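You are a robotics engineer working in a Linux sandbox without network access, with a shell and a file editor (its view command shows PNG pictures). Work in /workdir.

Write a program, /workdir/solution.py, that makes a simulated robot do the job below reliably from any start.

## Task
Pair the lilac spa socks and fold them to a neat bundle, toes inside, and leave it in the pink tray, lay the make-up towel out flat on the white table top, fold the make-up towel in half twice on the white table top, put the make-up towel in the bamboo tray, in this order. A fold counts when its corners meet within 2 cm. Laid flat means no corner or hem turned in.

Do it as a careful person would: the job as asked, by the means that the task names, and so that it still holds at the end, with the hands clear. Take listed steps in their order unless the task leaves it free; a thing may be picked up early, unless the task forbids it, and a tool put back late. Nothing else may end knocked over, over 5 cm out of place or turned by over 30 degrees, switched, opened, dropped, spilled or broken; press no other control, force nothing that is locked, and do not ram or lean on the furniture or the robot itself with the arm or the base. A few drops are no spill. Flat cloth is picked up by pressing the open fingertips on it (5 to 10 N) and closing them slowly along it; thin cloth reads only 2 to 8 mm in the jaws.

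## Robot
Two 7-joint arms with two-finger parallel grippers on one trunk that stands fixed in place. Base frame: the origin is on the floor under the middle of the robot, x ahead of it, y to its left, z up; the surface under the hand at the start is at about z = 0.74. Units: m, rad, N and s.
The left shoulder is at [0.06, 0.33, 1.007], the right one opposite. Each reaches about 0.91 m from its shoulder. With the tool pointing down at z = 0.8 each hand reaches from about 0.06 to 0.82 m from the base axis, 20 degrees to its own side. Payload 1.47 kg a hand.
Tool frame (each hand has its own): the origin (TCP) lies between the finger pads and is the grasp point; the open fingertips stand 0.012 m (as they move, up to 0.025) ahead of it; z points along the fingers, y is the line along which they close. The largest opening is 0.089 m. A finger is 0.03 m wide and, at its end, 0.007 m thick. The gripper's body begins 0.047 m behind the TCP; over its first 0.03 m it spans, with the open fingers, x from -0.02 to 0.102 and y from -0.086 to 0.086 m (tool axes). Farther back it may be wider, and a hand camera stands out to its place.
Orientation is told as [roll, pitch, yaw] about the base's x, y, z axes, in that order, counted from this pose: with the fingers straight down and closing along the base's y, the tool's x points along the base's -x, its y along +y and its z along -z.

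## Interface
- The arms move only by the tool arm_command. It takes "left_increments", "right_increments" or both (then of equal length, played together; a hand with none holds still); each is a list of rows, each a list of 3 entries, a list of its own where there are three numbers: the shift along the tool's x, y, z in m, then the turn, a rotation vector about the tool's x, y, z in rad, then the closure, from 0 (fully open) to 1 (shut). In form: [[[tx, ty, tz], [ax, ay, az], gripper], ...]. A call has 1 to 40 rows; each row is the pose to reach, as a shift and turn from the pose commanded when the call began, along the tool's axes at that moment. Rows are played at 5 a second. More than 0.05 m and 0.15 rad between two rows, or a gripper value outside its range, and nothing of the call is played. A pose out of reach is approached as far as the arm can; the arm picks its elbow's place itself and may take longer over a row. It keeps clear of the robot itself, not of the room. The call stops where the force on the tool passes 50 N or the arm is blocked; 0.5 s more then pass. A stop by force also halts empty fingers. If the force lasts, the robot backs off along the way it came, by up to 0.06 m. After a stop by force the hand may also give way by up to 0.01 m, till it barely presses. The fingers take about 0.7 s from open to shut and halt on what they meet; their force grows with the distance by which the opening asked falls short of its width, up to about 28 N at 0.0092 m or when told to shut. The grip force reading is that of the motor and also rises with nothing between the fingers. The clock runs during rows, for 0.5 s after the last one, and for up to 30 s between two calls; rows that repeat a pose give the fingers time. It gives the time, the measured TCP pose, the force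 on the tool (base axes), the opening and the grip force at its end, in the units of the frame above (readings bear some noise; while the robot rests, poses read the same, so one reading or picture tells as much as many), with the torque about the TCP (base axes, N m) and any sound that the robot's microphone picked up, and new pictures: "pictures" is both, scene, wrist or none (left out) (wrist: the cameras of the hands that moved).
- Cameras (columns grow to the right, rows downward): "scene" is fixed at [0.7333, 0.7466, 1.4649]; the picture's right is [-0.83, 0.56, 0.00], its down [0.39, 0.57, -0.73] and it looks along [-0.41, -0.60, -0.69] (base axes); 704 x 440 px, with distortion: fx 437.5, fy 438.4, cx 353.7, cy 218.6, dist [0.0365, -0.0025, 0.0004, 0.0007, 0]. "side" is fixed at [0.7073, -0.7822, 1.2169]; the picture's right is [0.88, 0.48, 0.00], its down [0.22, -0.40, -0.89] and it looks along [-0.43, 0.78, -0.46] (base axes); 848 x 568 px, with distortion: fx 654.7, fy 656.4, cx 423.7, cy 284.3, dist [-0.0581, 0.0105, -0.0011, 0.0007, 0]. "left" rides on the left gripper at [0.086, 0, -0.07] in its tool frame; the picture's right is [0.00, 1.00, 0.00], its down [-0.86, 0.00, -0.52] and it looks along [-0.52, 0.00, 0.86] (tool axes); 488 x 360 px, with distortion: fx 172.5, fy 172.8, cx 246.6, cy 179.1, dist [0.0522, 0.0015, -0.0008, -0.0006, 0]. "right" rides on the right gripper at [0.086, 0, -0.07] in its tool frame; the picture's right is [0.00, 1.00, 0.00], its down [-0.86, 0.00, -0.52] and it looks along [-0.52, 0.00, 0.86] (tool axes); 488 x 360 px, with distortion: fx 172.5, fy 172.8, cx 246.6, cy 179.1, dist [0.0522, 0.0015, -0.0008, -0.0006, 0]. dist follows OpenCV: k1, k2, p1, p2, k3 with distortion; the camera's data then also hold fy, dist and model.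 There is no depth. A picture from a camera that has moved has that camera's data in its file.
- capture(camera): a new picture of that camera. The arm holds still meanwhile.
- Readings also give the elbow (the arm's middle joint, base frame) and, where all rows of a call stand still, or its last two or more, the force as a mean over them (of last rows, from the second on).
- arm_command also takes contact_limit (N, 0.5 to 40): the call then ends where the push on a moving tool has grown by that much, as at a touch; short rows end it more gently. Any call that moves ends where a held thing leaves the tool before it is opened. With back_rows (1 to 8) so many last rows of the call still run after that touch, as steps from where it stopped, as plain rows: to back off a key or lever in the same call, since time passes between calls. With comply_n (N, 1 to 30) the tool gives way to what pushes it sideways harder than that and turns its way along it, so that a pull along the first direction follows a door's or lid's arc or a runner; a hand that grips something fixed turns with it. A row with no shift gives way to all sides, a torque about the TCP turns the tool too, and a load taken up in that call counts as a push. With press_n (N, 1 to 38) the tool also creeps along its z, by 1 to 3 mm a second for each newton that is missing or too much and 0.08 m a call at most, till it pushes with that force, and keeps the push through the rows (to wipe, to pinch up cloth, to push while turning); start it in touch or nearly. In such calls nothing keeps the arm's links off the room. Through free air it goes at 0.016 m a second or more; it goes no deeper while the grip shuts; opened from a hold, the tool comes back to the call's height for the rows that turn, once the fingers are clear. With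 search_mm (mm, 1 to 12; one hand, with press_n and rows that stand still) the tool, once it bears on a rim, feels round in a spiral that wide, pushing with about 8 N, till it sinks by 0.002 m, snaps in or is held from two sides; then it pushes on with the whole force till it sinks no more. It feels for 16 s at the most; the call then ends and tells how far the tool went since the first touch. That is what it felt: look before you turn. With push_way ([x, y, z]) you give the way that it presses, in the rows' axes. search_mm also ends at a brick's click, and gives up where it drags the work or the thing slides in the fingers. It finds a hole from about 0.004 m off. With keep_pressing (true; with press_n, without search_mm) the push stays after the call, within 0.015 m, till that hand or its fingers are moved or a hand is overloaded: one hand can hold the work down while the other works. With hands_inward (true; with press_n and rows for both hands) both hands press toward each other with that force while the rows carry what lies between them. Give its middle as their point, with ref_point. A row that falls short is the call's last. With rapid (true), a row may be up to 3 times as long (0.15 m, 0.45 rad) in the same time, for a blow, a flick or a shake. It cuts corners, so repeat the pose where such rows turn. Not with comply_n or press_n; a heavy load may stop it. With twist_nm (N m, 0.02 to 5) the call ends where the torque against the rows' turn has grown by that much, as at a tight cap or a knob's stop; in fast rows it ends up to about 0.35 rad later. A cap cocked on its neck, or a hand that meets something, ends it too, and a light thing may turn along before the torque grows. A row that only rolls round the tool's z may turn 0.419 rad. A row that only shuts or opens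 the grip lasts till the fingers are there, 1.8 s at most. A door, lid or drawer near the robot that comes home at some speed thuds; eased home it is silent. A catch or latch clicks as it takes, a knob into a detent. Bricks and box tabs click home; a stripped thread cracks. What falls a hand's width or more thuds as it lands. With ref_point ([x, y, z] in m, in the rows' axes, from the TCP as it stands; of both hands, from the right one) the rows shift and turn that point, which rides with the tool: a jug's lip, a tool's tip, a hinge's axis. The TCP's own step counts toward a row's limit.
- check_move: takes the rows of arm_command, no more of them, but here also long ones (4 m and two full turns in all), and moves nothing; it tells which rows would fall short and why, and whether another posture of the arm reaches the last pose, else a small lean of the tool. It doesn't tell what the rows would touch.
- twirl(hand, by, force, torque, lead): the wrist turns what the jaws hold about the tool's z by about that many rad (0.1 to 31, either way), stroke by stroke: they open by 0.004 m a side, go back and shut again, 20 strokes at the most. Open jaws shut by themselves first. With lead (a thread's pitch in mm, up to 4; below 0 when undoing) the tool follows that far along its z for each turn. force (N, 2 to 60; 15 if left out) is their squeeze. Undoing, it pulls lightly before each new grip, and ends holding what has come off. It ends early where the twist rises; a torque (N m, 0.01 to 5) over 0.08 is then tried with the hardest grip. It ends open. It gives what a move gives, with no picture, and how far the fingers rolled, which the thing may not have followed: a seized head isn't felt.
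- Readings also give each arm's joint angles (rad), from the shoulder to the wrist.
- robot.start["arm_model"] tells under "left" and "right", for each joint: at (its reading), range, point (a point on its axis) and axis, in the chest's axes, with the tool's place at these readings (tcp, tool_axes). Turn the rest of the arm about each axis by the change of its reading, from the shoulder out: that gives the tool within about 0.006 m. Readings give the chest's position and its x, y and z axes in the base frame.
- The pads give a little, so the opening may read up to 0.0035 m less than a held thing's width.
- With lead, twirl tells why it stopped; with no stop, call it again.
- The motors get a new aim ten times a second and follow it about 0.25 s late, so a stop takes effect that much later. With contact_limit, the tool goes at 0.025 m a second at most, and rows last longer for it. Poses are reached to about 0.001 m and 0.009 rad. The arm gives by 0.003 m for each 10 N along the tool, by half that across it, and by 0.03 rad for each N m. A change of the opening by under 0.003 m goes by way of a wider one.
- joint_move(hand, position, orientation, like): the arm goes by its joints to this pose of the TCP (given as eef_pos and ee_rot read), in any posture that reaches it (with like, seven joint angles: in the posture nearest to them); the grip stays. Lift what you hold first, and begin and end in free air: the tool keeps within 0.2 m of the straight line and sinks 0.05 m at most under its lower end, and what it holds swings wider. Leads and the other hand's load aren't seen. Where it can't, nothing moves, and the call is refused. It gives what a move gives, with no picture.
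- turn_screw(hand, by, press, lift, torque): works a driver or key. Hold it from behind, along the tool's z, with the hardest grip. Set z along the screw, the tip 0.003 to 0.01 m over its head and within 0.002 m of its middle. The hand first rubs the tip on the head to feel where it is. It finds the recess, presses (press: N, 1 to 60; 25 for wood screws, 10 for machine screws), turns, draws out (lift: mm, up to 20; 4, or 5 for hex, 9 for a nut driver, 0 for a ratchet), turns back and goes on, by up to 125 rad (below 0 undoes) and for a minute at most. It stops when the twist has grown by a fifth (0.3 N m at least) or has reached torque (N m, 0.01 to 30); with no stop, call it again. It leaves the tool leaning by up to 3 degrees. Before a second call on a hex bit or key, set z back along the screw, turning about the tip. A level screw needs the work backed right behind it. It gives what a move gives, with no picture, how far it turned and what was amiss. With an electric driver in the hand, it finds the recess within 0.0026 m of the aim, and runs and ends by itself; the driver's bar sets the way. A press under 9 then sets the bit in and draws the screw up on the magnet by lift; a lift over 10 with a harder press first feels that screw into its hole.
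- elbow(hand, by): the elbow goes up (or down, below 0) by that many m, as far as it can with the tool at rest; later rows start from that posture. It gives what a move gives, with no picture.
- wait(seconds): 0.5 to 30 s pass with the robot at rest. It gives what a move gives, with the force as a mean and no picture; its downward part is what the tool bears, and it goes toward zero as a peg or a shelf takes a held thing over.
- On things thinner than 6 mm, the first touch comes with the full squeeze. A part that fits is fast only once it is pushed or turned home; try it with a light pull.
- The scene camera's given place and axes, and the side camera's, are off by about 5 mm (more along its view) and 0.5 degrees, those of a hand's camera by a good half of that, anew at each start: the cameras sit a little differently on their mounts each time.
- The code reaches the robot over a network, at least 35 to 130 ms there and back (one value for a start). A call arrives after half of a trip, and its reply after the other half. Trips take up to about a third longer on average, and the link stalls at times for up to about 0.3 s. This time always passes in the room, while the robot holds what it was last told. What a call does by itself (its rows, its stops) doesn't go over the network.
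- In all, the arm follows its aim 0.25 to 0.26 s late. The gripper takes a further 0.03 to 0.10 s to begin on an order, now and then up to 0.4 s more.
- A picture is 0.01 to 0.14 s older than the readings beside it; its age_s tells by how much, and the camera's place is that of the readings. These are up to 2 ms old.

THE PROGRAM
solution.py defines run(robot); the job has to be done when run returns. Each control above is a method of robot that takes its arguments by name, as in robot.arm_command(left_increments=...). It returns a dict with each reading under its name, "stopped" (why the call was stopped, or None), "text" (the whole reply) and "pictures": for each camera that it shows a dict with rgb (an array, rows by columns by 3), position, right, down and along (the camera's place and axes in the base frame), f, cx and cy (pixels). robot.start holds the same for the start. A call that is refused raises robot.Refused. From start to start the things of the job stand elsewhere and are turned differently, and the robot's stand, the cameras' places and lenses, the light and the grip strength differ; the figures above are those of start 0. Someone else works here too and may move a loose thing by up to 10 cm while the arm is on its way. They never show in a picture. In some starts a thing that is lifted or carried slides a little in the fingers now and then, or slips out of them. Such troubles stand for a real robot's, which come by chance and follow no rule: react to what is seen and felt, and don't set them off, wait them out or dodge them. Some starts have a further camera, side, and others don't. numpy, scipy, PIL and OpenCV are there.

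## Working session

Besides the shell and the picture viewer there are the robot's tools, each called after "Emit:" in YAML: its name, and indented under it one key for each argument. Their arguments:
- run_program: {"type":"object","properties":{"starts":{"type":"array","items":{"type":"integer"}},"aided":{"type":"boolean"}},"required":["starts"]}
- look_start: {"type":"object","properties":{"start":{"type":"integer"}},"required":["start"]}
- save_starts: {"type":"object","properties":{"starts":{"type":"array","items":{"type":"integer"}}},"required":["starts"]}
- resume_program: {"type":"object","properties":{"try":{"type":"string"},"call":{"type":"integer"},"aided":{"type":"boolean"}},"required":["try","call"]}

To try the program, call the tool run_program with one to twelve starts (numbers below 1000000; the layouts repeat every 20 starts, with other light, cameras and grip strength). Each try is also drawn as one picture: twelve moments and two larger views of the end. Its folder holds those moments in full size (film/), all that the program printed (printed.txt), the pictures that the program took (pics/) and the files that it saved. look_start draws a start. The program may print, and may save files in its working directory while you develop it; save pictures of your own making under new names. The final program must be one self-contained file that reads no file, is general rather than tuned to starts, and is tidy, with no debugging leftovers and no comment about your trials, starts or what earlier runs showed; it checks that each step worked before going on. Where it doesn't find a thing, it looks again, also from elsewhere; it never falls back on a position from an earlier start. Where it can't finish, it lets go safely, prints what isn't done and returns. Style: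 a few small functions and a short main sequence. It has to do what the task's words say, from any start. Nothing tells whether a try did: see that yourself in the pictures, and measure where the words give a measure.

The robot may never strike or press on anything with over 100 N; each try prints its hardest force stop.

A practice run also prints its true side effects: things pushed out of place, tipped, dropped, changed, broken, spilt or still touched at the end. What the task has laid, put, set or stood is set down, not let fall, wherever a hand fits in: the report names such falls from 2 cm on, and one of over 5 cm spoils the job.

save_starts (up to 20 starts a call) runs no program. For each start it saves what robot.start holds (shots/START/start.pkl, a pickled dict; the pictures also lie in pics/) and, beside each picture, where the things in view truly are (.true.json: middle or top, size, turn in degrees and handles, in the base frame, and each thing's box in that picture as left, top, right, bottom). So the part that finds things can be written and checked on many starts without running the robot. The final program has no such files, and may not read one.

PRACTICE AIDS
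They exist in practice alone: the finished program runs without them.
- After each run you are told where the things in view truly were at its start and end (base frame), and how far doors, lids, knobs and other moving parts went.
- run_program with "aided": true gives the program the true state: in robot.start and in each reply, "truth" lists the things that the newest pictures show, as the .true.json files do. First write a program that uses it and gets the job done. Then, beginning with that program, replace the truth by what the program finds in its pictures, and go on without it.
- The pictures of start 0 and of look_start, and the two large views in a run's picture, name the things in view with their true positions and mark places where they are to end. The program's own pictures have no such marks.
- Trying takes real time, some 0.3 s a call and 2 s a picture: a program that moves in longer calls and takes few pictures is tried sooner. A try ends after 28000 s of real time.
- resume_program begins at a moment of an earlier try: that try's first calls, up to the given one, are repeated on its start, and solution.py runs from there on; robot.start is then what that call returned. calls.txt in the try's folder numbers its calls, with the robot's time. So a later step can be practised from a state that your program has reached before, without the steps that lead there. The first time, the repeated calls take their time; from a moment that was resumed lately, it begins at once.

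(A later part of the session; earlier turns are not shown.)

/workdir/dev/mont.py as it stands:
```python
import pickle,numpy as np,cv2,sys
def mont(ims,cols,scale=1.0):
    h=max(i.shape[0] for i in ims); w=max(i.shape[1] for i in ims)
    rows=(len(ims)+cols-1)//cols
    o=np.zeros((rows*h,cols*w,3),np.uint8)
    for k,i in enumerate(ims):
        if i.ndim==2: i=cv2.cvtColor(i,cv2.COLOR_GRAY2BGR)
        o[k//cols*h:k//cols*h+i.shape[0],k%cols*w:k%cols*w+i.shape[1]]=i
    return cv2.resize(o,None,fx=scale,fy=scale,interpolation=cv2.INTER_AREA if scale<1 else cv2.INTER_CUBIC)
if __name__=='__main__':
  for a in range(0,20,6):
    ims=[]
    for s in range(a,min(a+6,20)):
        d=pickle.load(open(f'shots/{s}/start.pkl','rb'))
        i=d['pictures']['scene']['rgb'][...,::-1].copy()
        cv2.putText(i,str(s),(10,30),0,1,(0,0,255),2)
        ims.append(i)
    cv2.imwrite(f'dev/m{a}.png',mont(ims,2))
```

```bash
cd /workdir; ls; ls runs | head -50; cat src/a_head.py src/b_geo.py src/c_see.py
```

```text
dev
pics
runs
shots
solution.py
src
start0
002_start0
003_start0
003_start3
004_start0
004_start5
005_start0
005_start10
005_start14
005_start3
005_start7
005_start8
006_start0
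006_start10
006_start12
006_start16
006_start23
006_start28
006_start34
006_start37
006_start39
006_start7
import itertools
import math

import cv2
import numpy as np
from scipy import ndimage, optimize, spatial
from scipy.spatial.transform import Rotation

HANDS = ("left", "right")
DOWN = np.diag([-1.0, 1.0, -1.0])
TABLE = 0.74
OPEN = 0.089


# ---------------------------------------------------------------- geometry

def unit(v):
    return np.asarray(v, float) / max(np.linalg.norm(v), 1e-9)


def way(angle):
    return np.array([math.cos(angle), math.sin(angle)])


def heading(v):
    return math.atan2(v[1], v[0])


def across(v):
    """The vector turned a quarter turn to its left."""
    return np.array([-v[1], v[0]])


def turned(points, angle):
    return np.asarray(points) @ np.array([way(angle), across(way(angle))])


def wrap(angle):
    return (angle + math.pi) % math.tau - math.pi


def gap(a, b):
    return float(np.linalg.norm(np.asarray(a) - b))


def at(point, height):
    """The place that high above a table point."""
    return np.array([point[0], point[1], TABLE + height])


def hand_axes(yaw, lean=(0.0, 0.0)):
    """Tool axes with the fingers down at that yaw, then leant so that they point towards lean (rad)."""
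    tip = Rotation.from_rotvec([lean[1], -lean[0], 0.0])
    return (tip * Rotation.from_euler("z", yaw)).as_matrix() @ DOWN


def mirrored(points, a, b):
    """Points mirrored in the line that takes a to b."""
    n = unit(b - a)
    return points - 2 * np.multiply.outer((points - (a + b) / 2) @ n, n)


def rim_points(polygon, step=0.002):
    """Evenly spaced points round a polygon."""
    closed = np.vstack([polygon, polygon[:1]])
    run = np.r_[0, np.cumsum(np.linalg.norm(np.diff(closed, axis=0), axis=1))]
    return np.column_stack([np.interp(np.arange(0, run[-1], step), run, column) for column in closed.T])

# ---------------------------------------------------------------- seeing

CELL = 0.002
ORIGIN = np.array([0.10, -0.90])
GRID = ORIGIN + CELL * np.dstack(np.mgrid[:470, :900])
# Hue (degrees), its tolerance and the usual strength, in log(R/G), log(B/G) against the white table.
COLOURS = {"sock": (66, 24, 0.33), "towel": (173, 15, 0.52), "pink": (6, 22, 0.26), "wood": (-62, 25, 0.40),
           "blue": (132, 22, 0.38), "green": (210, 20, 0.30)}


def project(pic, points):
    """Pixel columns and rows of base-frame points; far outside the picture for what is behind it."""
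    v = points - pic["position"]
    depth = np.maximum(v @ pic["along"], 1e-3)
    x, y = v @ pic["right"] / depth, v @ pic["down"] / depth
    k1, k2, p1, p2, k3 = pic.get("dist", np.zeros(5))
    r2 = np.minimum(x * x + y * y, 4.0)
    gain = 1 + r2 * (k1 + r2 * (k2 + r2 * k3))
    u = pic["f"] * (x * gain + 2 * p1 * x * y + p2 * (r2 + 2 * x * x)) + pic["cx"]
    w = pic.get("fy", pic["f"]) * (y * gain + p1 * (r2 + 2 * y * y) + 2 * p2 * x * y) + pic["cy"]
    return np.where(r2 < 4.0, u, -99), w


def cells(points):
    """Grid rows and columns of table points."""
    return (np.asarray(points)[..., :2] - ORIGIN) / CELL


def sample(image, points):
    """Values of a table map at table points."""
    index = np.moveaxis(cells(np.atleast_2d(points)), -1, 0)
    return ndimage.map_coordinates(image.astype("f4", copy=False), index, order=1, mode="nearest")


def paint(*polygons):
    """Table map that is true inside the polygons."""
    image = np.zeros(GRID.shape[:2], np.uint8)
    for polygon in polygons:
        cv2.fillPoly(image, [np.round(cells(polygon)[:, ::-1] * 16).astype(np.int32)], 1, shift=4)
    return image > 0


def blobs(mask, least):
    """Connected parts of a table map with at least that area, the largest first."""
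    count, labels, stats, _ = cv2.connectedComponentsWithStats(mask.astype(np.uint8))
    order = 1 + np.argsort(-stats[1:count, cv2.CC_STAT_AREA])
    return [labels == i for i in order if stats[i, cv2.CC_STAT_AREA] * CELL ** 2 >= least]


def outline(mask):
    """Outer contour of the largest part of a table map, as table points."""
    contours, _ = cv2.findContours(mask.astype(np.uint8), cv2.RETR_EXTERNAL, cv2.CHAIN_APPROX_NONE)
    return ORIGIN + CELL * max(contours, key=cv2.contourArea)[:, 0, ::-1]


class Plan:
    """A picture laid onto a level plane: its colours and where it shows that plane."""

    def __init__(self, pic, height=0.005, wrist=True):
        self.pic = pic
        u, v = project(pic, np.dstack([GRID, np.full(GRID.shape[:2], TABLE + height)]))
        self.uv = u.astype("f4"), v.astype("f4")
        rgb = self.warp(cv2.GaussianBlur(pic["rgb"].astype("f4"), (0, 0), 0.6))
        clear = np.ones(pic["rgb"].shape[:2], np.uint8)
        if wrist:
            clear[gripper_pixels(pic)] = 0
        self.seen = self.warp(clear.astype("f4")) > 0.99
        self.light = rgb.mean(2)
        chroma = np.log((rgb[..., [0, 2]] + 4) / (rgb[..., [1]] + 4))
        white = self.seen & (rgb.min(2) > 60) & (rgb.max(2) < 250) & (np.abs(chroma - [0.06, -0.06]).max(2) < 0.14)
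        chroma -= np.median(chroma[white], 0) if white.sum() > 200 else [0.06, -0.06]
        self.strength = np.hypot(chroma[..., 0], chroma[..., 1])
        self.hue = np.degrees(np.arctan2(chroma[..., 1], chroma[..., 0]))

    def warp(self, image):
        return cv2.remap(image, *self.uv, cv2.INTER_LINEAR)

    def mask(self, colour, share=0.42):
        hue, tolerance, strength = COLOURS[colour]
        near = np.abs((self.hue - hue + 180) % 360 - 180) < tolerance
        return ndimage.binary_opening(near & self.seen & (self.strength > share * strength), np.ones((2, 2)))


def gripper_pixels(pic):
    """What the hand's own body and black fingers hide in its camera's picture."""
    rgb = cv2.GaussianBlur(pic["rgb"], (0, 0), 1.2).astype(int)
    rows = rgb.shape[0]
    black = (rgb.max(2) < 70) & (np.ptp(rgb, axis=2) < 8 + 0.15 * rgb.max(2))
    black[:int(0.52 * rows)] = False
    black[int(0.885 * rows):] = True
    labels, _ = ndimage.label(ndimage.binary_opening(black, iterations=2))
    return ndimage.binary_dilation(labels == labels[-4, rgb.shape[1] // 2], iterations=4)
```

```bash
cd /workdir; cat src/d_sock_see.py src/e_arms.py dev/dbg.py dev/xc.py
```

```text
# A sock lying flat: the origin is at the ankle, the leg runs along x and the foot bends towards +y.
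SOCK = np.array([(202, -38), (150, -41), (75, -43), (10, -40), (-10, -35), (-24, -28), (-42, -11), (-62, 14),
                 (-132, 123), (-124, 172), (-107, 183), (-61, 169), (4, 72), (18, 59), (52, 45), (140, 43),
                 (203, 38)]) / 1000
LEG, FOOT, KNEE = 0.203, 0.212, math.radians(123.6)


class Sock:
    """A flat sock: its ankle, the headings of its leg and foot, and the side to which the foot bends."""

    def __init__(self, pose, side):
        self.pose, self.side = np.array(pose, float), side
        self.ankle, self.leg, self.foot = self.pose[:2], way(pose[2]), way(pose[3])
        self.cuff, self.toe = self.ankle + LEG * self.leg, self.ankle + FOOT * self.foot
        shape = SOCK * [1, side]
        in_foot = np.clip(0.5 + SOCK @ unit(way(KNEE) - way(0)) / 0.08, 0, 1)[:, None]
        self.shape = (self.ankle + (1 - in_foot) * turned(shape, pose[2])
                      + in_foot * turned(shape, pose[3] - side * KNEE))

    def point(self, from_end, end):
        """The point of the middle line that far from the "cuff" or the "toe"."""
        return self.cuff - from_end * self.leg if end == "cuff" else self.toe - from_end * self.foot


def sock_guesses(mask):
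    """Poses in which a sock's shape lies within the mask."""
    low = np.array([rows.min(), columns.min()])
    coarse = cv2.resize(mask[low[0]:rows.max() + 3, low[1]:columns.max() + 3].astype("f4"), None, fx=1 / 3, fy=1 / 3,
                        interpolation=cv2.INTER_AREA)
    coarse = np.pad(coarse, 4)
    guesses = []
    for side, angle in itertools.product((1, -1), np.radians(np.arange(0, 360, 4))):
        stamp = np.zeros((81, 81), "f4")
        corners = turned(SOCK * [1, side], angle)[:, ::-1] / (3 * CELL) + 40
        cv2.fillPoly(stamp, [np.round(corners * 16).astype(np.int32)], 1, shift=4)
        score = cv2.filter2D(coarse, -1, stamp / stamp.sum(), borderType=cv2.BORDER_CONSTANT)
        for peak in np.argwhere((score == ndimage.maximum_filter(score, 7)) & (score > 0.6)):
            ankle = ORIGIN + CELL * (low + 3 * (peak - 4) + 1)
            guesses.append((score[tuple(peak)], Sock([*ankle, angle, angle + side * KNEE], side)))
    return [sock for _, sock in sorted(guesses, key=lambda guess: -guess[0])[:60]]


def fit_socks(mask, seen, count):
    """The one or two socks that best explain the mask, and how well they do (0 to 1)."""
    guesses = sock_guesses(mask) if mask.any() else []
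    if len(guesses) < count:
        return [], 0.0
    thin = np.s_[::2, ::2]
    shapes = [np.packbits((paint(sock.shape) & seen)[thin]) for sock in guesses]
    target = np.packbits(mask[thin])
    best = min(itertools.combinations(range(len(guesses)), count),
               key=lambda pick: np.bitwise_count((shapes[pick[0]] | shapes[pick[-1]]) ^ target).sum())
    sides = [guesses[i].side for i in best]
    edge = GRID[mask & ~ndimage.binary_erosion(mask | ~seen)]

    def socks_at(x):
        return [Sock(pose, side) for pose, side in zip(x.reshape(-1, 4), sides)]

    def misfit(x):
        rims = np.vstack([rim_points(sock.shape, 0.001) for sock in socks_at(x)])
        return spatial.cKDTree(rims).query(edge)[0]

    first = np.concatenate([guesses[i].pose for i in best])
    scale = np.tile([0.01, 0.01, 0.07, 0.07], count)
    step = optimize.least_squares(lambda d: misfit(first + scale * (d - 10)), np.full(len(first), 10.0),
                                  loss="cauchy", f_scale=0.003, diff_step=0.01, max_nfev=25).x
    socks = socks_at(first + scale * (step - 10))
    union = paint(*(sock.shape for sock in socks)) & seen
    return socks, (union & mask).sum() / (union | mask).sum()


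# ---------------------------------------------------------------- moving

SHOULDER = {"left": np.array([0.06, 0.33]), "right": np.array([0.06, -0.33])}
SIGN = {"left": 1, "right": -1}


class Pose:
    """Where a hand is to be: place, yaw (counted on without wrapping), lean, opening; None keeps what it has."""

    def __init__(self, place=None, yaw=None, lean=None, opening=None):
        self.parts = place, yaw, lean, opening

    def after(self, before):
        """This pose as one vector, filled in from the one before."""
        kept = before[:3], before[3], before[4:6], before[6]
        return np.hstack([old if new is None else new for old, new in zip(kept, self.parts)])


class Arms:
    """The robot's controls in base-frame terms."""

    def __init__(self, robot):
        self.robot, self.reply = robot, robot.start
        self.opening = {hand: OPEN if self.width(hand) > 0.08 else self.width(hand) * (self.width(hand) > 0.03)
                        for hand in HANDS}
        self.yaw = {hand: SIGN[hand] * 2.5 for hand in HANDS}

    def place(self, hand):
        return np.array(self.reply[hand + "_eef_pos"])

    def axes(self, hand):
        return Rotation.from_euler("xyz", self.reply[hand + "_ee_rot"]).as_matrix() @ DOWN

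    def width(self, hand):
        return self.reply[hand + "_width"]

    def state(self, hand):
        axes = self.axes(hand)
        lean = unit(axes[:2, 2]) * math.acos(np.clip(-axes[2, 2], -1, 1))
        level = hand_axes(0.0, -lean) @ DOWN @ axes
        self.yaw[hand] += wrap(heading(-level[:2, 0]) - self.yaw[hand])
        return np.hstack([self.place(hand), self.yaw[hand], lean, self.opening[hand]])

    def rows(self, hand, states):
        place, axes = self.place(hand), self.axes(hand)
        return [[(axes.T @ (s[:3] - place)).tolist(),
                 Rotation.from_matrix(axes.T @ hand_axes(s[3], s[4:6])).as_rotvec().tolist(),
                 float(np.clip(1 - s[6] / OPEN, 0, 1))] for s in states]

    def tracks(self, paths, speed):
        """Row by row states along the hands' paths, which are passed in step."""
        tracks = {hand: [self.state(hand)] for hand in paths}
        for poses in zip(*paths.values()):
            ends = {hand: (tracks[hand][-1], pose.after(tracks[hand][-1])) for hand, pose in zip(paths, poses)}
            count = max(max(gap(a[:3], b[:3]) / (speed / 5), (abs(b[3] - a[3]) + gap(a[4:6], b[4:6])) / 0.135, 1)
                        for a, b in ends.values())
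            for hand, (a, b) in ends.items():
                tracks[hand] += list(np.linspace(a, b, math.ceil(count) + 1)[1:])
        return {hand: np.array(track[1:]) for hand, track in tracks.items()}

    def move(self, paths, speed=0.22, **options):
        """Follows a list of poses for each hand named; true unless the robot stopped the move."""
        tracks = self.tracks(paths, speed)
        while len(next(iter(tracks.values()))):
            count = min(40, *(1 + np.sum(np.cumsum(np.abs(np.diff(t[:, 3:6], axis=0)).sum(1)) < 2.7)
                              for t in tracks.values()))
            rows = {hand + "_increments": self.rows(hand, track[:count]) for hand, track in tracks.items()}
            self.reply = self.robot.arm_command(**rows, **options)
            if self.reply["stopped"]:
                return False
            for hand, track in tracks.items():
                self.yaw[hand], self.opening[hand] = track[count - 1, [3, 6]]
            tracks = {hand: track[count:] for hand, track in tracks.items()}
        return True

    def picture(self, camera):
        return self.robot.capture(camera=camera)["pictures"][camera]


def wrist_yaw(hand, point, yaw):
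    """That yaw, counted so that it lies within the wrist's range over the point."""
    middle = heading(point[:2] - SHOULDER[hand]) + SIGN[hand] * math.pi
    return middle + wrap(yaw - middle)


_log = open("log.txt", "w")
def dbg(*a, **k):
    print(*a, file=_log, flush=True)

class Spy:
    def __init__(self, robot):
        self._r = robot; self.start = robot.start; self.Refused = robot.Refused; self.n = 0
    def __getattr__(self, name):
        f = getattr(self._r, name)
        def call(**kw):
            import time as _t
            t0=_t.time()
            r = f(**kw); self.n += 1
            if name == "capture":
                dbg(f"  #{self.n} capture {kw['camera']}")
            elif name == "check_move":
                dbg(f"  #{self.n} check_move", r["text"][:300].replace("\n"," | "))
            else:
                hs = [h for h in HANDS if h + "_increments" in kw] or HANDS
                o = {k: v for k, v in kw.items() if not k.endswith("_increments")}
                n = len(kw.get(hs[0] + "_increments", []))
                extra=[l for l in r["text"].split("\n") if not l.startswith(("left_","right_","time:","chest","left joints","right joints"))]
                dbg(f"  #{self.n} [{r['time']:.1f}|{_t.time()-t0:.0f}] {name[:3]} {n} {o or ''}", *[f"{h[0].upper()} p={r[h+'_eef_pos']} r={r[h+'_ee_rot']} F={r[h+'_force']} w={r[h+'_width']} g={r[h+'_gripper_force']}" for h in hs], *extra, flush=True)
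            return r
        return call

def yaw_for(hand, point, inward, prefer):
    ys=[wrist_yaw(hand, point, heading(inward)+s*math.pi/2) for s in (1,-1)]
    mid=heading(point[:2]-SHOULDER[hand])+SIGN[hand]*math.pi
    return min(ys,key=lambda y:abs(y-prefer)+10*(abs(y-mid)>2.7))

def local(sock, p):
    q=np.array(p)/1000*[1,sock.side]
    return sock.ankle+turned(q, sock.pose[2] if p[0]>0 else sock.pose[3]-sock.side*KNEE)

def pinch(A, grips, width=0.044, force=6, h0=0.034):
    A.move({h:[Pose(at(p,0.12),y,(0,0),width)] for h,(p,y) in grips.items()})
    A.move({h:[Pose(at(p,h0))]*2 for h,(p,y) in grips.items()},0.15)
    A.move({h:[Pose()]*3 for h in grips},press_n=force)
    A.move({h:[Pose(opening=w) for w in list(np.arange(width-0.015,0.004,-0.015))+[0,0]] for h in grips},press_n=force)

def survey(A,x=0.36,z=1.1):
    A.move({h:[Pose((x,0.15*SIGN[h],z),0.,(0.,0),OPEN)] for h in HANDS})
    return [Plan(A.picture(h),0.004) for h in HANDS]
def sockfit(P,n):
    m=P[0].mask('sock')|P[1].mask('sock'); m=np.any(blobs(m,0.002),0)
    socks,q=fit_socks(m,P[0].seen|P[1].seen,n)
    dbg(q,[(s.pose,s.side) for s in socks])
    return sorted(socks,key=lambda s:s.ankle[0])

def truth(robot,name,key='centre'):
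    return [t for t in robot.start['truth'] if t['name']==name and key in t]

def tmask(P):
    m=np.ones(GRID.shape[:2],bool); anym=np.zeros_like(m)
    for p in P:
        k=p.mask('towel'); m&=k|~p.seen; anym|=k
    return ndimage.binary_fill_holes(blobs(m&anym,0.003)[0])

def tips(mask,arm=0.03):
    c=outline(mask); c=rim_points(ndimage.gaussian_filter1d(c,1.0,axis=0,mode='wrap'),0.002); k=int(arm/0.002)
    a,b=np.roll(c,k,0)-c,np.roll(c,-k,0)-c
    ang=np.arccos(np.clip((a*b).sum(1)/np.linalg.norm(a,axis=1)/np.linalg.norm(b,axis=1),-1,1))
    out=[]
    for i in np.nonzero((ang==ndimage.minimum_filter1d(ang,k+1,mode='wrap'))&(ang<2.3))[0]:
        n=unit(unit(a[i])+unit(b[i]))
        if sample(mask,c[i]+0.01*n)[0]>0.5: out.append((c[i],n,ang[i]))
    return out

def pinch2(A, grips, width=0.044, force=6, h0=0.036):
    A.move({h:[Pose(at(p,0.12),y,(0,0),width)] for h,(p,y) in grips.items()})
    A.move({h:[Pose(at(p,h0))]*2 for h,(p,y) in grips.items()},0.15)
    for i in range(5):
        A.move({h:[Pose()]*4 for h in grips},press_n=force)
        if all(A.reply[h+'_force'][2]>0.6*force for h in grips): break
    A.move({h:[Pose(opening=w) for w in list(np.arange(width-0.015,0.004,-0.015))+[0,0]] for h in grips},press_n=force)

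def clear_socks(A,robot):
    tray=np.array(truth(robot,'pink tray')[0]['centre'][:2])
    for s in sockfit(survey(A),2):
        y=yaw_for('left',s.ankle,across(s.leg),1.5)
        A.move({'left':[Pose(at(s.ankle,0.12),y,(0,0),0.05),Pose(at(s.ankle,0.027))],'right':[Pose((0.4,-0.3,1.05),-0.3)]*2})
        A.move({'left':[Pose(at(s.ankle,0.0275),opening=0.025),Pose(at(s.ankle,0.028),opening=0),Pose(),Pose()]})
        A.move({'left':[Pose(at(s.ankle,0.27)),Pose(at(tray+[0,0.04],0.27)),Pose(at(tray,0.07)),Pose(opening=0.05),Pose(at(tray,0.2))]})
```

```bash
cd /workdir; cat dev/e5.py; cat dev/lg.py; cat dev/mk.sh; cat dev/tops.py; cat dev/pm.py
```

```text
import os
START=int(os.getcwd().split('start')[-1].split('_')[0])
VAR=(START//20)%2

def look(A,z=0.42):
    A.move({h:[Pose(at((0.42,-0.06+0.16*SIGN[h]),z),0.2*SIGN[h],(0.,0),OPEN)] for h in HANDS})
    return [Plan(A.picture(h),0.004) for h in HANDS]

def park(h): return Pose(at((0.36,0.45*SIGN[h]),0.33),1.4*SIGN[h],(0,0))
def other(h): return 'left' if h=='right' else 'right'

def grip_yaw(A,h,p,n,later=0.0):
    mid=heading(p[:2]-SHOULDER[h])+SIGN[h]*math.pi
    ys=[wrist_yaw(h,p,heading(n)+s*math.pi/2) for s in (1,-1)]
    return min(ys,key=lambda y:max(abs(y-mid),abs(y+later-mid))*3*(max(abs(y-mid),abs(y+later-mid))>2.3)+0.3*abs(y-A.yaw[h]))

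def nip(A,grips,width=0.044,force=6,h0=0.036):
    A.move({h:[Pose(at(p,h0),y,(0,0),width)]*2 for h,(p,y) in grips.items()},0.15)
    for i in range(6):
        A.move({h:[Pose()]*4 for h in grips},press_n=force)
        if all(A.reply[h+'_force'][2]>0.6*force for h in grips): break
    ws=list(np.arange(width-0.011,0.004,-0.011))+[0,0]
    if VAR==0:
        A.move({h:[Pose(opening=w) for w in ws] for h in grips})
    else:
        A.move({h:[Pose(opening=w) for w in (0.029,0.014)] for h in grips},press_n=force)
        A.move({h:[Pose(A.place(h)-[0,0,0.001],opening=0)]*2 for h in grips})
    A.move({h:[Pose(A.place(h)+[0,0,0.015])] for h in grips})
    return all(A.width(h)>0.0012 for h in grips)

def take(A,spots,later={},bite=0.008,refine=True):
    yaws={h:grip_yaw(A,h,p,n,later.get(h,0)) for h,(p,n) in spots.items()}
    paths={h:[Pose(at(spots[h][0],0.13),yaws[h],(0,0),0.044)] if h in spots else [park(h)] for h in HANDS}
    if len(spots)==1:
        h=next(iter(spots)); A.move({other(h):[park(other(h))]}); paths.pop(other(h))
    A.move(paths)
    grips={}
    for h,(p,n) in spots.items():
        if refine:
            P=Plan(A.picture(h),0.004); m=P.mask('towel')
            pts=GRID[m&(np.linalg.norm(GRID-p,axis=2)<0.03)]
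            if len(pts)<20: dbg('gone'); return None
            d=(pts-p)@n; q=pts[d<d.min()+0.003].mean(0); dbg('refined',q-p); p=q
        grips[h]=(p+bite*n,yaws[h])
    ok=nip(A,grips)
    for h in grips: A.picture(h)
    return grips if ok else None

def let_go(A,hs=HANDS,away={}):
    A.move({h:[Pose(opening=max(A.opening[h],0.025)),Pose(),Pose(A.place(h)+[*away.get(h,(0,0)),0.03]),Pose(A.place(h)+[*away.get(h,(0,0)),0.10])] for h in hs},0.12)

def trail(A,h,tip,y0):
    if not take(A,{h:tip[:2]}): return let_go(A,[h])
    s=SIGN[h]; p=A.place(h)[:2]; yaw=A.yaw[h]
    top=np.array([0.42,y0-0.22*s]); end=np.array([0.47,y0+0.27*s]); u=unit(top-end)
    y=wrist_yaw(h,end,yaw+wrap(heading(u)-heading(tip[1])))
    mid=heading(end-SHOULDER[h])+s*math.pi
    if abs(y-mid)>2.3: y-=math.pi*np.sign(y-mid)
    out=unit(top-SHOULDER[h])
    ok=A.move({h:[Pose(at(p+0.3*(top-p),0.30),(yaw+y)/2),Pose(at((p+top)/2,0.5),y,0.5*out),Pose(at(top,0.60),y,0.9*out),Pose(at(top,0.60)),
               Pose(at(top-0.12*u,0.52),None,0.7*out),Pose(at(end+0.04*u,0.12),None,0.4*u),Pose(at(end,0.04),None,0.3*u)]},0.2)
    A.picture('side')
    let_go(A,[h],{h:-0.02*u})

def spread(A,a,b,y0):
    if a[0][1]<b[0][1]: a,b=b,a
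    spots={'left':a[:2],'right':b[:2]}
    later={};face={}
    for h in HANDS:
        p,n=spots[h]; hem=across(n)*np.sign(across(n)@(spots[other(h)][0]-p))
        later[h]=wrap(heading([0,-SIGN[h]])-heading(hem)); face[h]=turned(n,later[h])[0]
    g=take(A,spots,later)
    if not g: return let_go(A)
    d=gap(g['left'][0],g['right'][0])-0.02
    sx=1.0 if sum(face.values())>-0.5 else -1.0
    dbg('face',face,'d',d)
    xs,xe=(0.70,0.33) if sx>0 else (0.29,0.66)
    ok=A.move({h:[Pose(at(g[h][0]+0.01*unit(g[other(h)][0]-g[h][0]),0.12)),Pose(at((0.5,y0+SIGN[h]*d/2),0.40),g[h][1]+later[h])] for h in HANDS},0.18)
    ok=ok and A.move({h:[Pose(at((0.5,y0+SIGN[h]*0.30),0.40))] for h in HANDS},0.03,contact_limit=2)
    span=gap(A.place('left'),A.place('right')); dbg('span',span)
    half=span/2-0.006
    A.move({h:[Pose(at((0.5,y0+SIGN[h]*half),0.40)),Pose(at((xs,y0+SIGN[h]*half),0.35),None,(0.4*sx,0)),Pose(),Pose(),Pose()] for h in HANDS},0.15)
    A.picture('side')
    A.move({h:[Pose(at((xs-0.12*sx,y0+SIGN[h]*half),0.26))] for h in HANDS},0.15)
    A.picture('side')
    A.move({h:[Pose(at((xe+0.03*sx,y0+SIGN[h]*half),0.05)),Pose(at((xe,y0+SIGN[h]*half),0.034))] for h in HANDS},0.15)
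    A.picture('side')
    let_go(A,HANDS,{h:np.array([-0.02*sx,0]) for h in HANDS})

def run(robot):
    A=Arms(Spy(robot))
    A.yaw={'left':0.,'right':0.}
    clear_socks(A,robot)
    y0=truth(robot,'white table top','top')[0]['top'][1]
    x0=truth(robot,'white table top','top')[0]['top'][0]-0.395
    for k in range(6):
        P=look(A); m=tmask(P); T=tips(m)
        area=m.sum()*CELL**2; c=GRID[m].mean(0); rect=cv2.minAreaRect(outline(m).astype('f4'))
        dbg('LOOK',A.robot.n,area,rect,[(t[0].round(3).tolist(),round(math.degrees(t[2]))) for t in T])
        if area>0.985*rect[1][0]*rect[1][1] and area>0.14: break
        T=[t for t in T if t[0][0]>x0+0.025 and min(gap(t[0],SHOULDER[h]) for h in HANDS)>0.2]
        pairs=[(gap(a[0],b[0]),a,b) for a,b in itertools.combinations(T,2)]
        edge=[(abs(d-0.5)/0.02+max(a[2],b[2],1.6)/0.2,a,b) for d,a,b in pairs if 0.465<d<0.52 and max(a[2],b[2])<1.9] if area>0.085 else []
        diag=[(-d,a,b) for d,a,b in pairs if d>0.51]
        if edge: dbg('EDGE'); spread(A,*min(edge,key=lambda e:e[0])[1:],y0)
        elif diag: dbg('DIAG'); spread(A,*min(diag,key=lambda e:e[0])[1:],y0)
        else:
            if k==0 or rect[1][0]<0.33 and rect[1][1]<0.33: t=min(T,key=lambda t:t[2])
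            else: t=max(T,key=lambda t:gap(t[0],held))
            h='left' if t[0][1]>y0 else 'right'
            dbg('TRAIL',h); trail(A,h,t,y0); held=A.place(h)[:2]
    look(A)
import sys,re
# lg.py log from to
a=int(sys.argv[2]) if len(sys.argv)>2 else 0; b=int(sys.argv[3]) if len(sys.argv)>3 else 9999
n=0
for l in open(sys.argv[1]):
    m=re.match(r'  #(\d+) ',l)
    if m: n=int(m.group(1))
    if not a<=n<=b or 'capture' in l: continue
    l=re.sub(r'(-?\d+\.\d{3})\d+',r'\1',l.strip()); l=re.sub(r' r=\[[^\]]*\]','',l).replace(', ',',').replace('np.float64','').replace('array','').replace('approached as far as the arm can','')
    print(l[:260])
cd /workdir; cat src/a_head.py src/b_geo.py src/c_see.py src/d_sock_see.py src/e_arms.py dev/dbg.py dev/xc.py dev/$1.py > solution.py; date
import sys,os; sys.path.insert(0,'/workdir/dev')
from vis import *; from mont import mont
# tops.py cols x0,x1,y0,y1,res files
cols=int(sys.argv[1]); x0,x1,y0,y1,res=map(float,sys.argv[2].split(','))
ims=[]
for f in sys.argv[3:]:
    i=top(load(f),0.747,(x0,x1),(y0,y1),res); i=(255*(i/255.)**0.8).astype('u1'); grid(i,(x0,x1),(y0,y1),res); cv2.putText(i,os.path.basename(f)[:-4],(45,15),0,0.5,(255,0,0),1); ims.append(i)
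cv2.imwrite('/workdir/dev/a.png',mont(ims,cols))
import sys,glob,cv2,os
sys.path.insert(0,os.path.dirname(__file__))
from mont import mont
# usage: pm.py cols width files...
cols=int(sys.argv[1]); w=int(sys.argv[2])
ims=[]
for f in sys.argv[3:]:
    i=cv2.imread(f); k=w/i.shape[1]; i=cv2.resize(i,None,fx=k,fy=k,interpolation=cv2.INTER_AREA if k<1 else cv2.INTER_CUBIC)
    cv2.putText(i,os.path.basename(f)[:-4],(5,15),0,0.5,(0,0,255),1); ims.append(i)
cv2.imwrite('/workdir/dev/a.png',mont(ims,cols))
```

```bash
cd /workdir; python3 dev/lg.py runs/006_start0/log.txt 8 75; ls runs/006_start0 runs/006_start0/pics | head -80
```

```text
#8 [20.5|18] arm 4  L p=[0.630,-0.025,0.769] F=[1.0,-0.2,0.6] w=0.004 g=28.0
#9 [27.4|42] arm 28  L p=[0.315,0.380,0.940] F=[0.1,0.0,-0.2] w=0.049 g=0.1
#10 [30.4|4] arm 12  L p=[0.420,0.101,1.158] F=[-0.4,-0.3,0.1] w=0.088 g=0.0 R p=[0.420,-0.220,1.159] F=[-1.2,0.6,0.2] w=0.088 g=0.0
LOOK 12 0.034 ((0.309,-0.289),(0.206,0.220),66.948) [([0.363,-0.412],100),([0.418,-0.254],114),([0.389,-0.213],104),([0.287,-0.172],102),([0.215,-0.233],128)]
TRAIL right
#13 [34.5|3] arm 9  L p=[0.359,0.451,1.071] F=[0.3,0.8,-0.2] w=0.088 g=0.0
#14 [39.7|5] arm 20  R p=[0.361,-0.411,0.871] F=[0.4,-1.0,0.2] w=0.044 g=0.1
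refined [-0.009  0.005]
#16 [41.8|3] arm 5  R p=[0.350,-0.398,0.777] F=[-0.6,0.3,5.4] w=0.044 g=0.2
#17 [43.2|4] arm 4 {'press_n': 6} R p=[0.350,-0.399,0.776] F=[-0.1,-0.4,5.7] w=0.044 g=0.3
#18 [50.2|17] arm 5  R p=[0.349,-0.398,0.774] F=[0.4,0.8,0.6] w=0.0 g=22.1
#19 [51.1|3] arm 1  R p=[0.349,-0.398,0.789] F=[-0.3,0.4,-1.1] w=0.0 g=22.9
#21 [53.6|4] arm 7  R p=[0.350,-0.396,0.890] F=[0.8,-0.1,0.0] w=0.024 g=0.0
#22 [59.0|5] arm 20  L p=[0.420,0.098,1.159] F=[1.0,0.2,0.5] w=0.088 g=0.1 R p=[0.419,-0.221,1.159] F=[0.5,-0.2,0.0] w=0.089 g=0.1
LOOK 24 0.034 ((0.325,-0.289),(0.197,0.234),38.233) [([0.355,-0.412],113),([0.391,-0.386],131),([0.417,-0.257],116),([0.39,-0.213],101),([0.288,-0.173],103),([0.214,-0.234],129)]
TRAIL right
#25 [62.4|2] arm 9  L p=[0.360,0.450,1.070] F=[0.4,1.5,0.2] w=0.088 g=0.0
#26 [64.4|2] arm 7  R p=[0.389,-0.213,0.869] F=[0.8,-1.0,-0.5] w=0.043 g=0.0
refined [0.005 0.005]
#28 [66.4|4] arm 5  R p=[0.390,-0.214,0.778] F=[-0.9,0.4,5.2] w=0.044 g=0.2
#29 [67.8|4] arm 4 {'press_n': 6} R p=[0.391,-0.214,0.777] F=[-2.2,1.1,5.7] w=0.044 g=0.8
#30 [70.6|8] arm 5  R p=[0.391,-0.215,0.778] F=[1.1,-0.6,4.7] w=0.000 g=22.4
#31 [71.5|3] arm 1  R p=[0.391,-0.214,0.791] F=[1.2,0.5,0.5] w=0.000 g=22.7
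#33 [74.0|5] arm 7  R p=[0.390,-0.215,0.892] F=[-0.3,0.1,-0.5] w=0.024 g=0.1
#34 [76.5|2] arm 9  L p=[0.420,0.101,1.159] F=[0.8,-0.6,-0.4] w=0.088 g=0.1 R p=[0.420,-0.221,1.159] F=[0.4,-0.4,-0.2] w=0.088 g=0.0
LOOK 36 0.035 ((0.313,-0.281),(0.210,0.224),67.833) [([0.354,-0.41],110),([0.39,-0.387],124),([0.426,-0.242],117),([0.398,-0.204],115),([0.292,-0.162],108),([0.21,-0.247],131)]
TRAIL right
#37 [79.8|3] arm 9  L p=[0.359,0.450,1.068] F=[-1.3,-0.2,1.0] w=0.088 g=0.2
#38 [84.6|4] arm 21  R p=[0.298,-0.161,0.883] F=[0.8,-0.7,-0.7] w=0.045 g=0.0
#39 [86.0|2] arm 1  R p=[0.292,-0.162,0.870] F=[-0.3,0.5,-0.4] w=0.043 g=0.0
refined [0.003 0.004]
#41 [87.9|3] arm 5  R p=[0.295,-0.165,0.775] F=[-0.4,-0.1,0.2] w=0.043 g=0.4
#42 [89.4|4] arm 4 {'press_n': 6} R p=[0.296,-0.165,0.771] F=[-0.7,0.0,3.2] w=0.043 g=1.1
#43 [90.8|4] arm 4 {'press_n': 6} R p=[0.296,-0.165,0.770] F=[-1.3,-0.1,5.3] w=0.043 g=0.7
#44 [94.0|12] arm 5  R p=[0.297,-0.165,0.771] F=[0.8,-0.9,6.8] w=0.004 g=28.0
#45 [94.8|3] arm 1  R p=[0.295,-0.165,0.783] F=[0.6,-0.2,-0.5] w=0.004 g=27.3
#47 [103.5|29] arm 40  R p=[0.470,-0.372,0.781] F=[-0.5,1.8,6.7] w=0.004 g=28.2
#49 [106.8|9] arm 7  R p=[0.471,-0.390,0.880] F=[-0.3,0.0,0.7] w=0.025 g=0.0
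#50 [112.2|6] arm 21  L p=[0.414,0.143,1.147] F=[0.2,-0.6,0.5] w=0.088 g=0.0 R p=[0.427,-0.240,1.126] F=[-0.2,0.6,0.9] w=0.080 g=0.1
#51 [113.5|2] arm 3  L p=[0.419,0.098,1.160] F=[0.7,-1.1,-0.7] w=0.088 g=0.1 R p=[0.419,-0.219,1.159] F=[0.4,0.2,-0.4] w=0.086 g=0.1
LOOK 53 0.043 ((0.440,-0.183),(0.160,0.417),9.107) [([0.378,-0.283],84),([0.466,-0.39],118),([0.49,0.003],116),([0.426,0.025],112)]
TRAIL left
#54 [116.6|2] arm 9  R p=[0.357,-0.450,1.070] F=[0.0,0.3,-0.1] w=0.086 g=0.1
#55 [118.7|2] arm 7  L p=[0.426,0.024,0.871] F=[-0.6,0.3,-0.5] w=0.043 g=0.1
refined [0.006 0.006]
#57 [120.7|3] arm 5  L p=[0.434,0.025,0.775] F=[0.9,0.7,0.2] w=0.043 g=0.1
#58 [122.1|3] arm 4 {'press_n': 6} L p=[0.434,0.024,0.771] F=[-1.4,0.3,4.8] w=0.044 g=0.0
#59 [129.4|17] arm 5  L p=[0.435,0.023,0.771] F=[0.4,-0.8,5.1] w=0.004 g=8.0
#60 [130.4|3] arm 1  L p=[0.433,0.024,0.783] F=[0.5,-0.6,0.0] w=0.004 g=7.4
#62 [135.1|13] arm 20  L p=[0.427,-0.129,1.182] F=[1.1,0.4,0.0] w=0.003 g=5.4
#63 [137.8|7] arm 31  L p=[0.418,-0.301,1.329] F=[-0.3,-0.7,-1.0] w=0.003 g=5.7 left hand out of reach,: row 9 (row 9: the arm is stretched; short by 0.02 m and 0.035 rad)
#65 [139.8|6] arm 7  L p=[0.418,-0.288,1.343] F=[0.1,-0.4,0.9] w=0.024 g=0.0 left hand out of reach,: row 4 (row 4: the arm is stretched; short by 0.018 m and 0.0 rad)
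#66 [144.3|5] arm 19  L p=[0.418,-0.026,1.218] F=[0.8,0.7,0.7] w=0.067 g=0.1 R p=[0.402,-0.293,1.13] F=[0.4,0.1,-0.7] w=0.086 g=0.1
#67 [146.7|3] arm 9  L p=[0.419,0.101,1.158] F=[-0.6,1.2,-0.5] w=0.088 g=0.0 R p=[0.42,-0.219,1.161] F=[-1.2,-0.1,0.2] w=0.086 g=0.2
LOOK 69 0.035 ((0.450,-0.325),(0.200,0.241),18.004) [([0.397,-0.438],108),([0.473,-0.444],108),([0.334,-0.269],97)]
TRAIL right
#70 [150.0|2] arm 9  L p=[0.359,0.451,1.070] F=[-0.6,0.3,-0.9] w=0.088 g=0.0
#71 [153.5|3] arm 14  R p=[0.331,-0.269,0.868] F=[0.2,0.8,0.9] w=0.044 g=0.1
refined [1.654e-05 6.402e-04]
#73 [155.5|4] arm 5  R p=[0.343,-0.272,0.777] F=[0.1,-1.0,-0.3] w=0.044 g=0.1
#74 [157.0|5] arm 4 {'press_n': 6} R p=[0.344,-0.271,0.771] F=[0.5,-0.9,4.1] w=0.044 g=0.6
#75 [164.4|27] arm 5  R p=[0.345,-0.271,0.772] F=[1.6,0.4,3.0] w=0.006 g=10.1
runs/006_start0:
calls.txt
film
film.png
log.txt
pics
printed.txt
solution.py

runs/006_start0/pics:
000_left.json
000_left.png
000_right.json
000_right.png
000_scene.json
000_scene.png
000_side.json
000_side.png
002_left.json
002_left.png
003_right.json
003_right.png
015_left.json
015_left.png
016_right.json
016_right.png
021_right.json
021_right.png
027_right.json
027_right.png
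031_left.json
031_left.png
032_right.json
032_right.png
036_right.json
036_right.png
042_right.json
042_right.png
046_left.json
046_left.png
047_right.json
047_right.png
052_right.json
052_right.png
059_right.json
059_right.png
062_side.json
062_side.png
067_left.json
067_left.png
068_right.json
068_right.png
072_left.json
072_left.png
078_left.json
078_left.png
082_side.json
082_side.png
087_left.json
087_left.png
088_right.json
088_right.png
091_right.json
091_right.png
098_right.json
098_right.png
102_side.json
102_side.png
106_left.json
106_left.png
107_right.json
107_right.png
111_left.json
111_left.png
117_left.json
117_left.png
119_side.json
119_side.png
122_left.json
122_left.png
```

```bash
cd /workdir; python3 dev/pm.py 4 420 runs/006_start0/pics/{015_left,021_right,027_right,047_right,052_right,059_right,062_side,067_left,072_left,078_left,082_side,087_left}.png
```

```text
(no output)
```

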